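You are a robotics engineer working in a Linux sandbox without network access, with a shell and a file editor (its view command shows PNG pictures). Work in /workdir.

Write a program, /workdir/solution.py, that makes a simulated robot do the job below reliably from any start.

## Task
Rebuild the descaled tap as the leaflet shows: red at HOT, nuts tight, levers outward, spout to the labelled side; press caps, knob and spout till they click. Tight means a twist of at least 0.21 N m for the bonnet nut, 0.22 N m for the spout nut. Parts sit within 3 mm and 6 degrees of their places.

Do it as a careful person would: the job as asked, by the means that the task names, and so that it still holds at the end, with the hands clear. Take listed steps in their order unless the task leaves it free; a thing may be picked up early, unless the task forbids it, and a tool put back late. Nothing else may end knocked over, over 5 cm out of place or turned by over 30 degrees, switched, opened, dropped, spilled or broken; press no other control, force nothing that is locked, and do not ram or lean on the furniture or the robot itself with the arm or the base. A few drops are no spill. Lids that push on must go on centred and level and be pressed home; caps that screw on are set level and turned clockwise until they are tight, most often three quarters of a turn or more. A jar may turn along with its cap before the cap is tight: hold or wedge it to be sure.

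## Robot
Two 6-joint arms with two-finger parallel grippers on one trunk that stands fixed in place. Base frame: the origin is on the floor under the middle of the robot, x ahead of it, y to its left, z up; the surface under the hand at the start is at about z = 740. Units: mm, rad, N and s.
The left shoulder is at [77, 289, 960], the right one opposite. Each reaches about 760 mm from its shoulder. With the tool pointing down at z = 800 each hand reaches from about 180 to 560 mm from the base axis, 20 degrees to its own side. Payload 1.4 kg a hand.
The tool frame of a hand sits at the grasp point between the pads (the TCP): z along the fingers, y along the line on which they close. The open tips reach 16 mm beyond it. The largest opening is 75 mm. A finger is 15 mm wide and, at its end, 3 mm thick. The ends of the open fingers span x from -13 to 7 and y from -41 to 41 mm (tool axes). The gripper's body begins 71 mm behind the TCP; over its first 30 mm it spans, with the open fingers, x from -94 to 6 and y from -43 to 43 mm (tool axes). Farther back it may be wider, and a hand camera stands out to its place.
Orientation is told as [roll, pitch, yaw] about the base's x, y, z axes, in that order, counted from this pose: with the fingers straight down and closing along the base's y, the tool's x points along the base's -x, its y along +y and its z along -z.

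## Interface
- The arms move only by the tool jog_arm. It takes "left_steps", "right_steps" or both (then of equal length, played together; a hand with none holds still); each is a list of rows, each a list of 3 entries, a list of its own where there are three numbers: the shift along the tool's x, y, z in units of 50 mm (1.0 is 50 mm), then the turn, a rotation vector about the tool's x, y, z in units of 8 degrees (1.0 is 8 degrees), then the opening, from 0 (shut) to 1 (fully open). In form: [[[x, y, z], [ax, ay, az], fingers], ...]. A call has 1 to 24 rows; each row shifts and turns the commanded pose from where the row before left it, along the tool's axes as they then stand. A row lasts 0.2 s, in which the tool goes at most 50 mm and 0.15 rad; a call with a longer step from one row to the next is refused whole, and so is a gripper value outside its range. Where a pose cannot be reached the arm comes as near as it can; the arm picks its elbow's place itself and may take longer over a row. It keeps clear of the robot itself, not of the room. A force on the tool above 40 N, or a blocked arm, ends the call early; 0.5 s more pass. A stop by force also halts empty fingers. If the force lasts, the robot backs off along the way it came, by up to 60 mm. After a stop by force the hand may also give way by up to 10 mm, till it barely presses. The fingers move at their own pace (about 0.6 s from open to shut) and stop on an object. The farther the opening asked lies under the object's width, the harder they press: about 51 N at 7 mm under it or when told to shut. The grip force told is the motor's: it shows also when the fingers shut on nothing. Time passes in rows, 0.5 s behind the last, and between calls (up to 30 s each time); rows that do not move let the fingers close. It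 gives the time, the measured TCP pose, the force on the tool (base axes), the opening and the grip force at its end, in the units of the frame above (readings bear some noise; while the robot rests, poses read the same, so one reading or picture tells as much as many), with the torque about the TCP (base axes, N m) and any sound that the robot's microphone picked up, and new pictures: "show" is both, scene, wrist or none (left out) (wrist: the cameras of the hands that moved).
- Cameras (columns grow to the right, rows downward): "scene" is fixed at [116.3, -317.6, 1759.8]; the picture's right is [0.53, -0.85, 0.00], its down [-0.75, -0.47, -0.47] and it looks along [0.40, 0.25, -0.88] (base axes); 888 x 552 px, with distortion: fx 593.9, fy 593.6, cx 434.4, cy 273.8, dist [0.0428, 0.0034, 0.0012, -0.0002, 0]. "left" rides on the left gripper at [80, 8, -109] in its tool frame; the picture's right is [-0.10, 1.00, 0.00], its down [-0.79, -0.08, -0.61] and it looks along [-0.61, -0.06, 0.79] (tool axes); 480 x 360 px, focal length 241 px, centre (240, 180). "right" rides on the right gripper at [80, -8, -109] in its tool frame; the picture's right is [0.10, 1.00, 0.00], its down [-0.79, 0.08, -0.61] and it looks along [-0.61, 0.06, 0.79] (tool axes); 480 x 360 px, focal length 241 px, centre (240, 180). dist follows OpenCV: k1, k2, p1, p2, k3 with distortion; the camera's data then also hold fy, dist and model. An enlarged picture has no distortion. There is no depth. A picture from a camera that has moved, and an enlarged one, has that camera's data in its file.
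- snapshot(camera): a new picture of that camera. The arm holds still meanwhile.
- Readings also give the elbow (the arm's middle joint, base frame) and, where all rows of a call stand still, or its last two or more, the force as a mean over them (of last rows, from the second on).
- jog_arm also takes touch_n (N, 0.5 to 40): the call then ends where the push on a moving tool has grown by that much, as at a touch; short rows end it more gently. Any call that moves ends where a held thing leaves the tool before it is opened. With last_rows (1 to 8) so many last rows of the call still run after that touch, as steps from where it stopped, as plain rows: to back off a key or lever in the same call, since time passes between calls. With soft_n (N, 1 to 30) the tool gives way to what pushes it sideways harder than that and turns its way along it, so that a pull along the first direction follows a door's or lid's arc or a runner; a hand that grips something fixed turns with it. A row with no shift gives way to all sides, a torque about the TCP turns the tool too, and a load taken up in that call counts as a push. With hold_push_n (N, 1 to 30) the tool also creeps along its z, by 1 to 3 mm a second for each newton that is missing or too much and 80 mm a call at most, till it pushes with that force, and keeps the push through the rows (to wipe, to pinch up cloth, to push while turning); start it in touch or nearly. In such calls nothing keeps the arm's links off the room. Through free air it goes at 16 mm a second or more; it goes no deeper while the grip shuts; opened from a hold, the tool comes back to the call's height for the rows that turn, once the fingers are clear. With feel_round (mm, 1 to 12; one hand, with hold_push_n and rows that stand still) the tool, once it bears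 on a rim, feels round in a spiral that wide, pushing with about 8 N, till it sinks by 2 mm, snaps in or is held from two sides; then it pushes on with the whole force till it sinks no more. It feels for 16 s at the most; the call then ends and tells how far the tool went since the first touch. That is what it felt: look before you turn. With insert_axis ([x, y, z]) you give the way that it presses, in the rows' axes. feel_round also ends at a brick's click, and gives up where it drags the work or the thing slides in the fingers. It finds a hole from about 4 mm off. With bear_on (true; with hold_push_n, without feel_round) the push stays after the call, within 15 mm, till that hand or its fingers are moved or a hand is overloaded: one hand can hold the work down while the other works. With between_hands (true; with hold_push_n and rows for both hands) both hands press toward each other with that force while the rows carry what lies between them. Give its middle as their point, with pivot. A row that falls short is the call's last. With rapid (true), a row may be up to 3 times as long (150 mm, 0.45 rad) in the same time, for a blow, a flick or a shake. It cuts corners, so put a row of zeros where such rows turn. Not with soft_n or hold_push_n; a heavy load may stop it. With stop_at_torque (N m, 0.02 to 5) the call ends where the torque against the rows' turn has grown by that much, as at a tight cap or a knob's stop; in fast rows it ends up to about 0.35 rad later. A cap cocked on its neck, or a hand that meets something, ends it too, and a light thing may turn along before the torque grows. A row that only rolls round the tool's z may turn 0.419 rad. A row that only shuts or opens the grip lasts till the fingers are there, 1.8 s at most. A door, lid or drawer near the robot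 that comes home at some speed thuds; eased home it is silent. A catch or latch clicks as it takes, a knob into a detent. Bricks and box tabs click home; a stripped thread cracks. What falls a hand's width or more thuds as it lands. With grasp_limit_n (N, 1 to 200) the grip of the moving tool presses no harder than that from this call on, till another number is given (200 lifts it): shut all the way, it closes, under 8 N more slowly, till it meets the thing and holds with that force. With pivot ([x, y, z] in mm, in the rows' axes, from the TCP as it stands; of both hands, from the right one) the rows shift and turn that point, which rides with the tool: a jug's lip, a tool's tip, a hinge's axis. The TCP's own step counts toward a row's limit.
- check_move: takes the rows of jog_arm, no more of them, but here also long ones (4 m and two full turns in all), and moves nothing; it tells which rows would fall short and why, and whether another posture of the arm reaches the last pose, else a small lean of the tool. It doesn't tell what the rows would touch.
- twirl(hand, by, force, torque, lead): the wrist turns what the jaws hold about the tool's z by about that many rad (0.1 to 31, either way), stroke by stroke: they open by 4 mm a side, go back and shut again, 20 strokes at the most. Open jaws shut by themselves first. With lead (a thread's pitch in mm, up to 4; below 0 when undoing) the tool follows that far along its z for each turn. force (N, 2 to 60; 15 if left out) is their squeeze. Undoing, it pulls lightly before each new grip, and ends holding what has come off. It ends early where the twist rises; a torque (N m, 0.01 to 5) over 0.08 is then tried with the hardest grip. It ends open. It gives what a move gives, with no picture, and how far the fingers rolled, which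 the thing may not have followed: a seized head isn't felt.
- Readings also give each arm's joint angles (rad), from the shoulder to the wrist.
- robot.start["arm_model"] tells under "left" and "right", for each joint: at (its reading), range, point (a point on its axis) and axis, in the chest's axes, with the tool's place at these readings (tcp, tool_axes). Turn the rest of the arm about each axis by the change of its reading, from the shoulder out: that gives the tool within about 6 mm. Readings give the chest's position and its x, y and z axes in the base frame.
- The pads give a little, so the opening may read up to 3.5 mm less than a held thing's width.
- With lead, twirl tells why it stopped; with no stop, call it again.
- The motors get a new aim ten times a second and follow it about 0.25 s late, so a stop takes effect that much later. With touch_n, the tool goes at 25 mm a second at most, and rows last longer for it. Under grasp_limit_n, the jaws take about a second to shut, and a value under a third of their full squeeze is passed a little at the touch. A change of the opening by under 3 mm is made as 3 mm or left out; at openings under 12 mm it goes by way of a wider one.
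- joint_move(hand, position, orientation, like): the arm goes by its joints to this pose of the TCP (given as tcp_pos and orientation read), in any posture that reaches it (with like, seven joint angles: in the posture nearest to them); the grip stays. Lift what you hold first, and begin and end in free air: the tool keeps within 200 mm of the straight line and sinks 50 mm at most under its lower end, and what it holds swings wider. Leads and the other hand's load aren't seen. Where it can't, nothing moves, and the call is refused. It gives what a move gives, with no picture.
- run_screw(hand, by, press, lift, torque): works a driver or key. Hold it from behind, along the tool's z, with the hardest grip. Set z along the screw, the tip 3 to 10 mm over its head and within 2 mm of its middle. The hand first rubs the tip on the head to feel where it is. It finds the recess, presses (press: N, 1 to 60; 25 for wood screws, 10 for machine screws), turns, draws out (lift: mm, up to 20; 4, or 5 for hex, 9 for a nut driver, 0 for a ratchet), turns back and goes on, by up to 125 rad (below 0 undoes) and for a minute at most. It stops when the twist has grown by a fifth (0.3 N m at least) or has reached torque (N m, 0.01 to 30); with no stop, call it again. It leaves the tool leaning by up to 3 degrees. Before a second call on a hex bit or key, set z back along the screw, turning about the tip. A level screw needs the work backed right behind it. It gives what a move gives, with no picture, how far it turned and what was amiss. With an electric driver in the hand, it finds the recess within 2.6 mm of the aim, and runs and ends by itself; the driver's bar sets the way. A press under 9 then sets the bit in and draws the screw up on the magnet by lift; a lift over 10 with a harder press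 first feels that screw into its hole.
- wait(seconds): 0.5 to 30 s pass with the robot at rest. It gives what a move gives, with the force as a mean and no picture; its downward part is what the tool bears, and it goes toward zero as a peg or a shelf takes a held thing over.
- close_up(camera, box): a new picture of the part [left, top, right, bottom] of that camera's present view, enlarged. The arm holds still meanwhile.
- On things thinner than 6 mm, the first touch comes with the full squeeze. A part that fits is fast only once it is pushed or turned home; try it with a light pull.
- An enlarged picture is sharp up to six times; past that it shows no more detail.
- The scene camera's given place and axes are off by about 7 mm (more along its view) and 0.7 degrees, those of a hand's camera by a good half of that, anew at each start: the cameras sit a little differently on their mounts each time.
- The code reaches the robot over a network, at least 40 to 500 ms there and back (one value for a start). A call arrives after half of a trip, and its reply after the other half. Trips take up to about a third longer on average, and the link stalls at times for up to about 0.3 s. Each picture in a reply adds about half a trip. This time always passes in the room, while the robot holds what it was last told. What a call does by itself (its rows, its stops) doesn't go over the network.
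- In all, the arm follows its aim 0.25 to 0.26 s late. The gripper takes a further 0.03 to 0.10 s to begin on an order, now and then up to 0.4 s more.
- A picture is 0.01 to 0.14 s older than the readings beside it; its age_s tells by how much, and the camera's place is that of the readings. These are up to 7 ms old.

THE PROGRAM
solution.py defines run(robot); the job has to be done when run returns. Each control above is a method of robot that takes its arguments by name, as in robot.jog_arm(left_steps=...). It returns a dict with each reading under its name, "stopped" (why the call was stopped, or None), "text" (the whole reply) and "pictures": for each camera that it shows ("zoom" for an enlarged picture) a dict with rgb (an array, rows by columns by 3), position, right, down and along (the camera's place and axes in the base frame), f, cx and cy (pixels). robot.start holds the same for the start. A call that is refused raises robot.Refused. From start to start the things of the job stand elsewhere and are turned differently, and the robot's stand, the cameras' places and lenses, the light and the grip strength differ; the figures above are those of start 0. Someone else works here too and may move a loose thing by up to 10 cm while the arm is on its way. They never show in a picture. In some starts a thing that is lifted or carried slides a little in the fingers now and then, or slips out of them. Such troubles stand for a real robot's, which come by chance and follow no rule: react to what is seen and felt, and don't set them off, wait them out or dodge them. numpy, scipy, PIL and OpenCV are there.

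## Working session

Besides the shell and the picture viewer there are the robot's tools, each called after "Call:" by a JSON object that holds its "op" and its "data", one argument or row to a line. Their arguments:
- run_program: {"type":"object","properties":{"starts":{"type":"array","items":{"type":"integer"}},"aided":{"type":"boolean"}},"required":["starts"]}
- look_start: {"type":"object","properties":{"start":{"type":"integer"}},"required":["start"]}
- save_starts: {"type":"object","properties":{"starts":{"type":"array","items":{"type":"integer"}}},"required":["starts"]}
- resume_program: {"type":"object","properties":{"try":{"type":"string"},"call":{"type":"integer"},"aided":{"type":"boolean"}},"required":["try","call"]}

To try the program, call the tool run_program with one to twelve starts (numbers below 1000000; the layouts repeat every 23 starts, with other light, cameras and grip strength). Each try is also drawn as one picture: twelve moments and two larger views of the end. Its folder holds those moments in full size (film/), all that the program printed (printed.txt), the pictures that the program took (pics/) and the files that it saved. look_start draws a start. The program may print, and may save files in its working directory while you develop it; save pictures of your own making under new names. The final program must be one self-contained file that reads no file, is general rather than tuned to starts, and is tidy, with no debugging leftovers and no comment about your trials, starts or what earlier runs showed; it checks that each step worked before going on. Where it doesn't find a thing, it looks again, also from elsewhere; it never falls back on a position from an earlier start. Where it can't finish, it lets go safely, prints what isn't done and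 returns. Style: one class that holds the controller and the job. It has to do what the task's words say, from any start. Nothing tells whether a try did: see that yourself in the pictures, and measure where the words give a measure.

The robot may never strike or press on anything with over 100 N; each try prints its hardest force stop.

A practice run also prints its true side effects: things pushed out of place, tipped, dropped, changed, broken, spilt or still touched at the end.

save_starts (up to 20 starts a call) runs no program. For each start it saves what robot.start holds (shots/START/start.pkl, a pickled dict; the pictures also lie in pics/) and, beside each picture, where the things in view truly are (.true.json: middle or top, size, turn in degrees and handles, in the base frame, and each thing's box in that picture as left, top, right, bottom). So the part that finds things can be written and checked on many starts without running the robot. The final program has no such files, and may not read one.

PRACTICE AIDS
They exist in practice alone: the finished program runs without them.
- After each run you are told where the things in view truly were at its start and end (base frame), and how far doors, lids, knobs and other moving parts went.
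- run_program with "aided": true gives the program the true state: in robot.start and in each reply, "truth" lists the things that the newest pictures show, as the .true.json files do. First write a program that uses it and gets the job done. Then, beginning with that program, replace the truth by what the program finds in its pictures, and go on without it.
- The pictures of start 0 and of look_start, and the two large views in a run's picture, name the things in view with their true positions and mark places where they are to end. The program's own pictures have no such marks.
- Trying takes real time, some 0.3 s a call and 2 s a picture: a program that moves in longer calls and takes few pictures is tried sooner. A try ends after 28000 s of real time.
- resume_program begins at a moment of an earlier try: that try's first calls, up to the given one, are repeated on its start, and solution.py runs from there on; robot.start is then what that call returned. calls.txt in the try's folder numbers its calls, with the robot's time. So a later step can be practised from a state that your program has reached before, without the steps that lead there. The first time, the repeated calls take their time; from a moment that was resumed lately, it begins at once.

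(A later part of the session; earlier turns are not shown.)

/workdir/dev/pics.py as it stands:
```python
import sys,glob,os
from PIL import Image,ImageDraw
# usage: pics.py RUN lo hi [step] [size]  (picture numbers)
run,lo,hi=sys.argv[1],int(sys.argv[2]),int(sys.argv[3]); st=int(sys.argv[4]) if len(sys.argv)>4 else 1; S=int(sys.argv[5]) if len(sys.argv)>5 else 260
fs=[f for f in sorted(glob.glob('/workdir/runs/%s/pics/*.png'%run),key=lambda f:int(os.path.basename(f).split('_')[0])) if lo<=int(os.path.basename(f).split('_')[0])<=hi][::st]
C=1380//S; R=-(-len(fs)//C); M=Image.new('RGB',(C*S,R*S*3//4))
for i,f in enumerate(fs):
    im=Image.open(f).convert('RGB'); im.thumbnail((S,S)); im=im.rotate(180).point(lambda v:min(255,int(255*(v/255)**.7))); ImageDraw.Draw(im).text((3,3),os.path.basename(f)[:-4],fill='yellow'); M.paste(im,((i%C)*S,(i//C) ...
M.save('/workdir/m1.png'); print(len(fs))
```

View /workdir/hidden1.png

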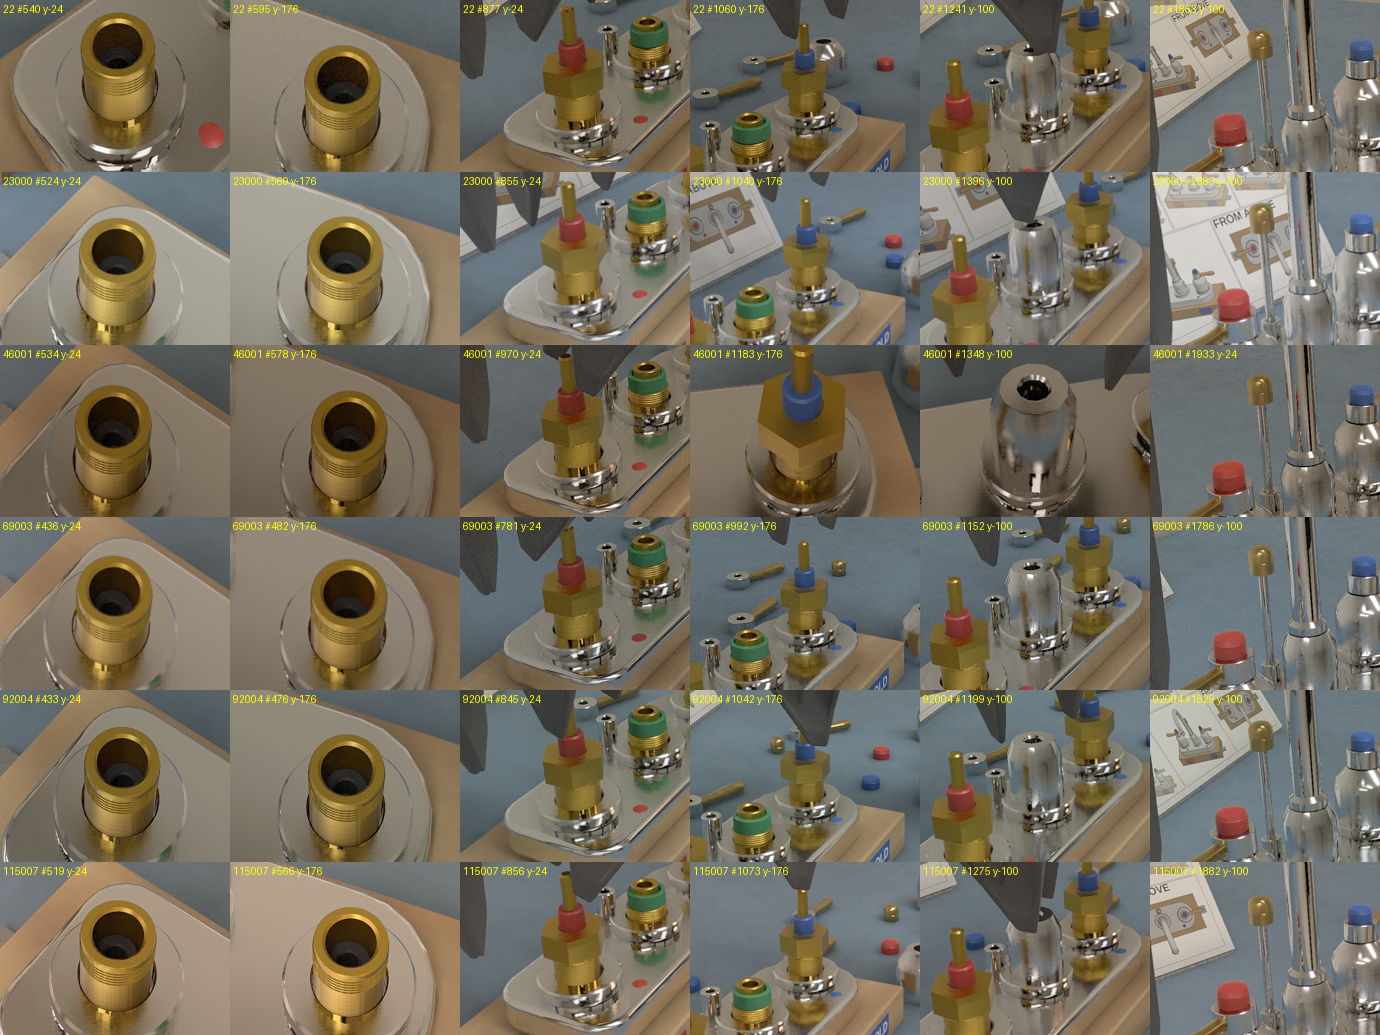

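View /workdir/hidden2.png

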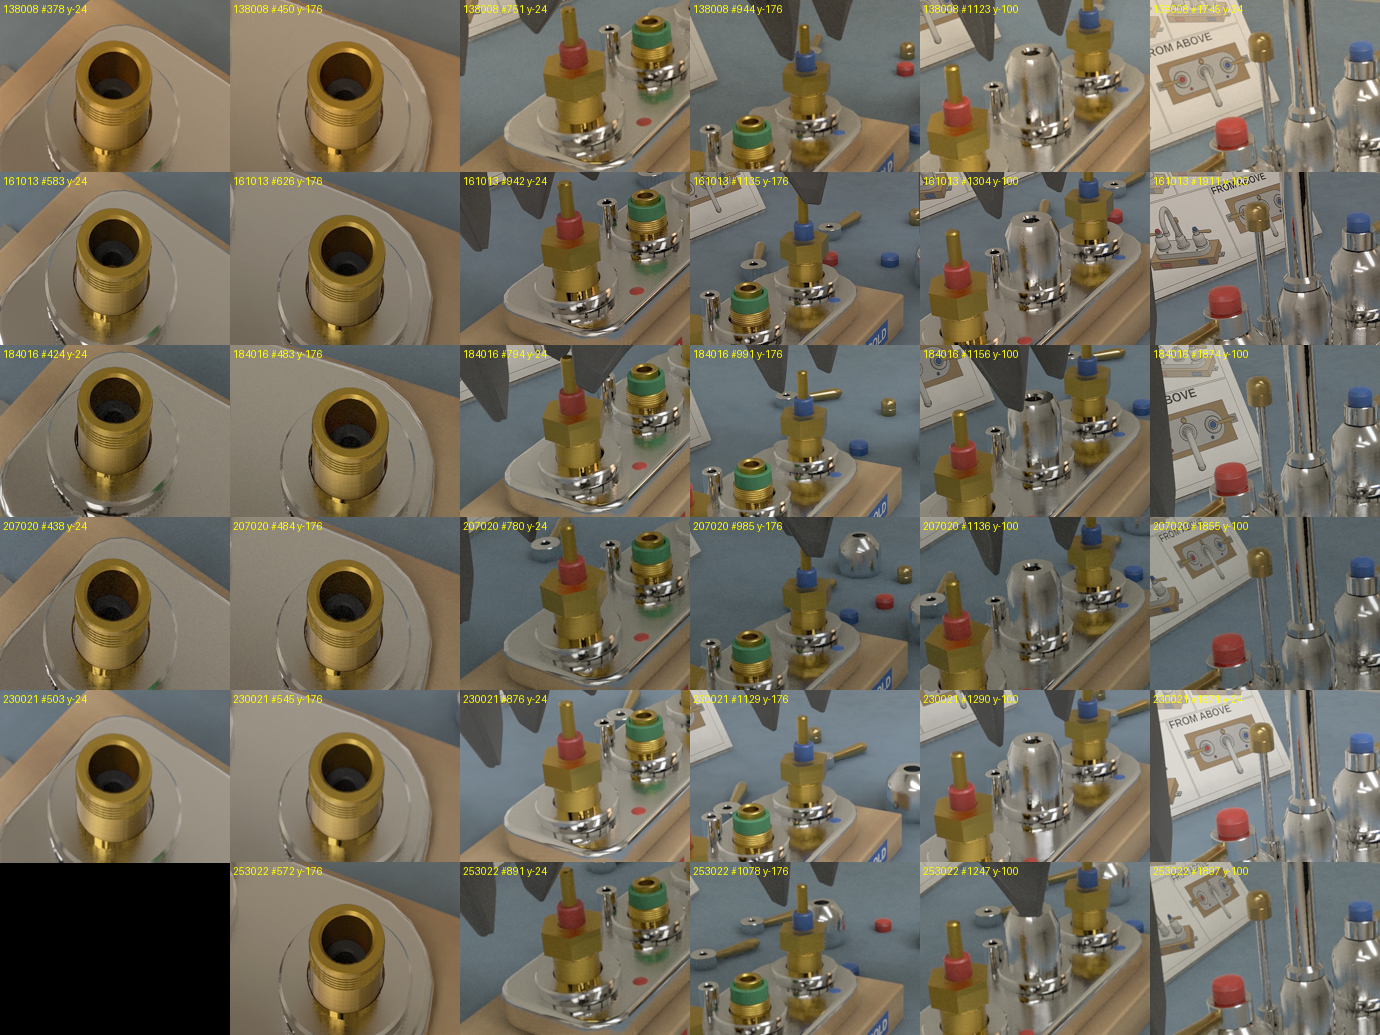

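```bash
cd /workdir && python3 dev/pics.py 073_start253022 490 545 1 270 && cp m1.png hot253022.png
```

```text
12
```

View /workdir/hot253022.png

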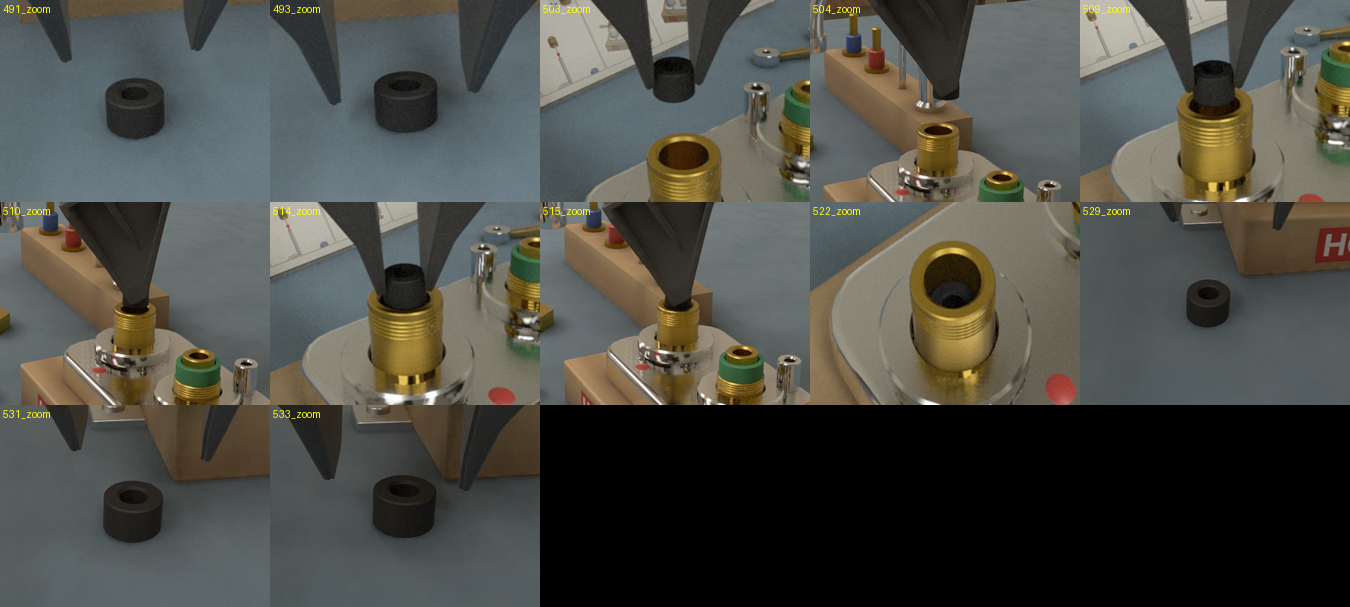

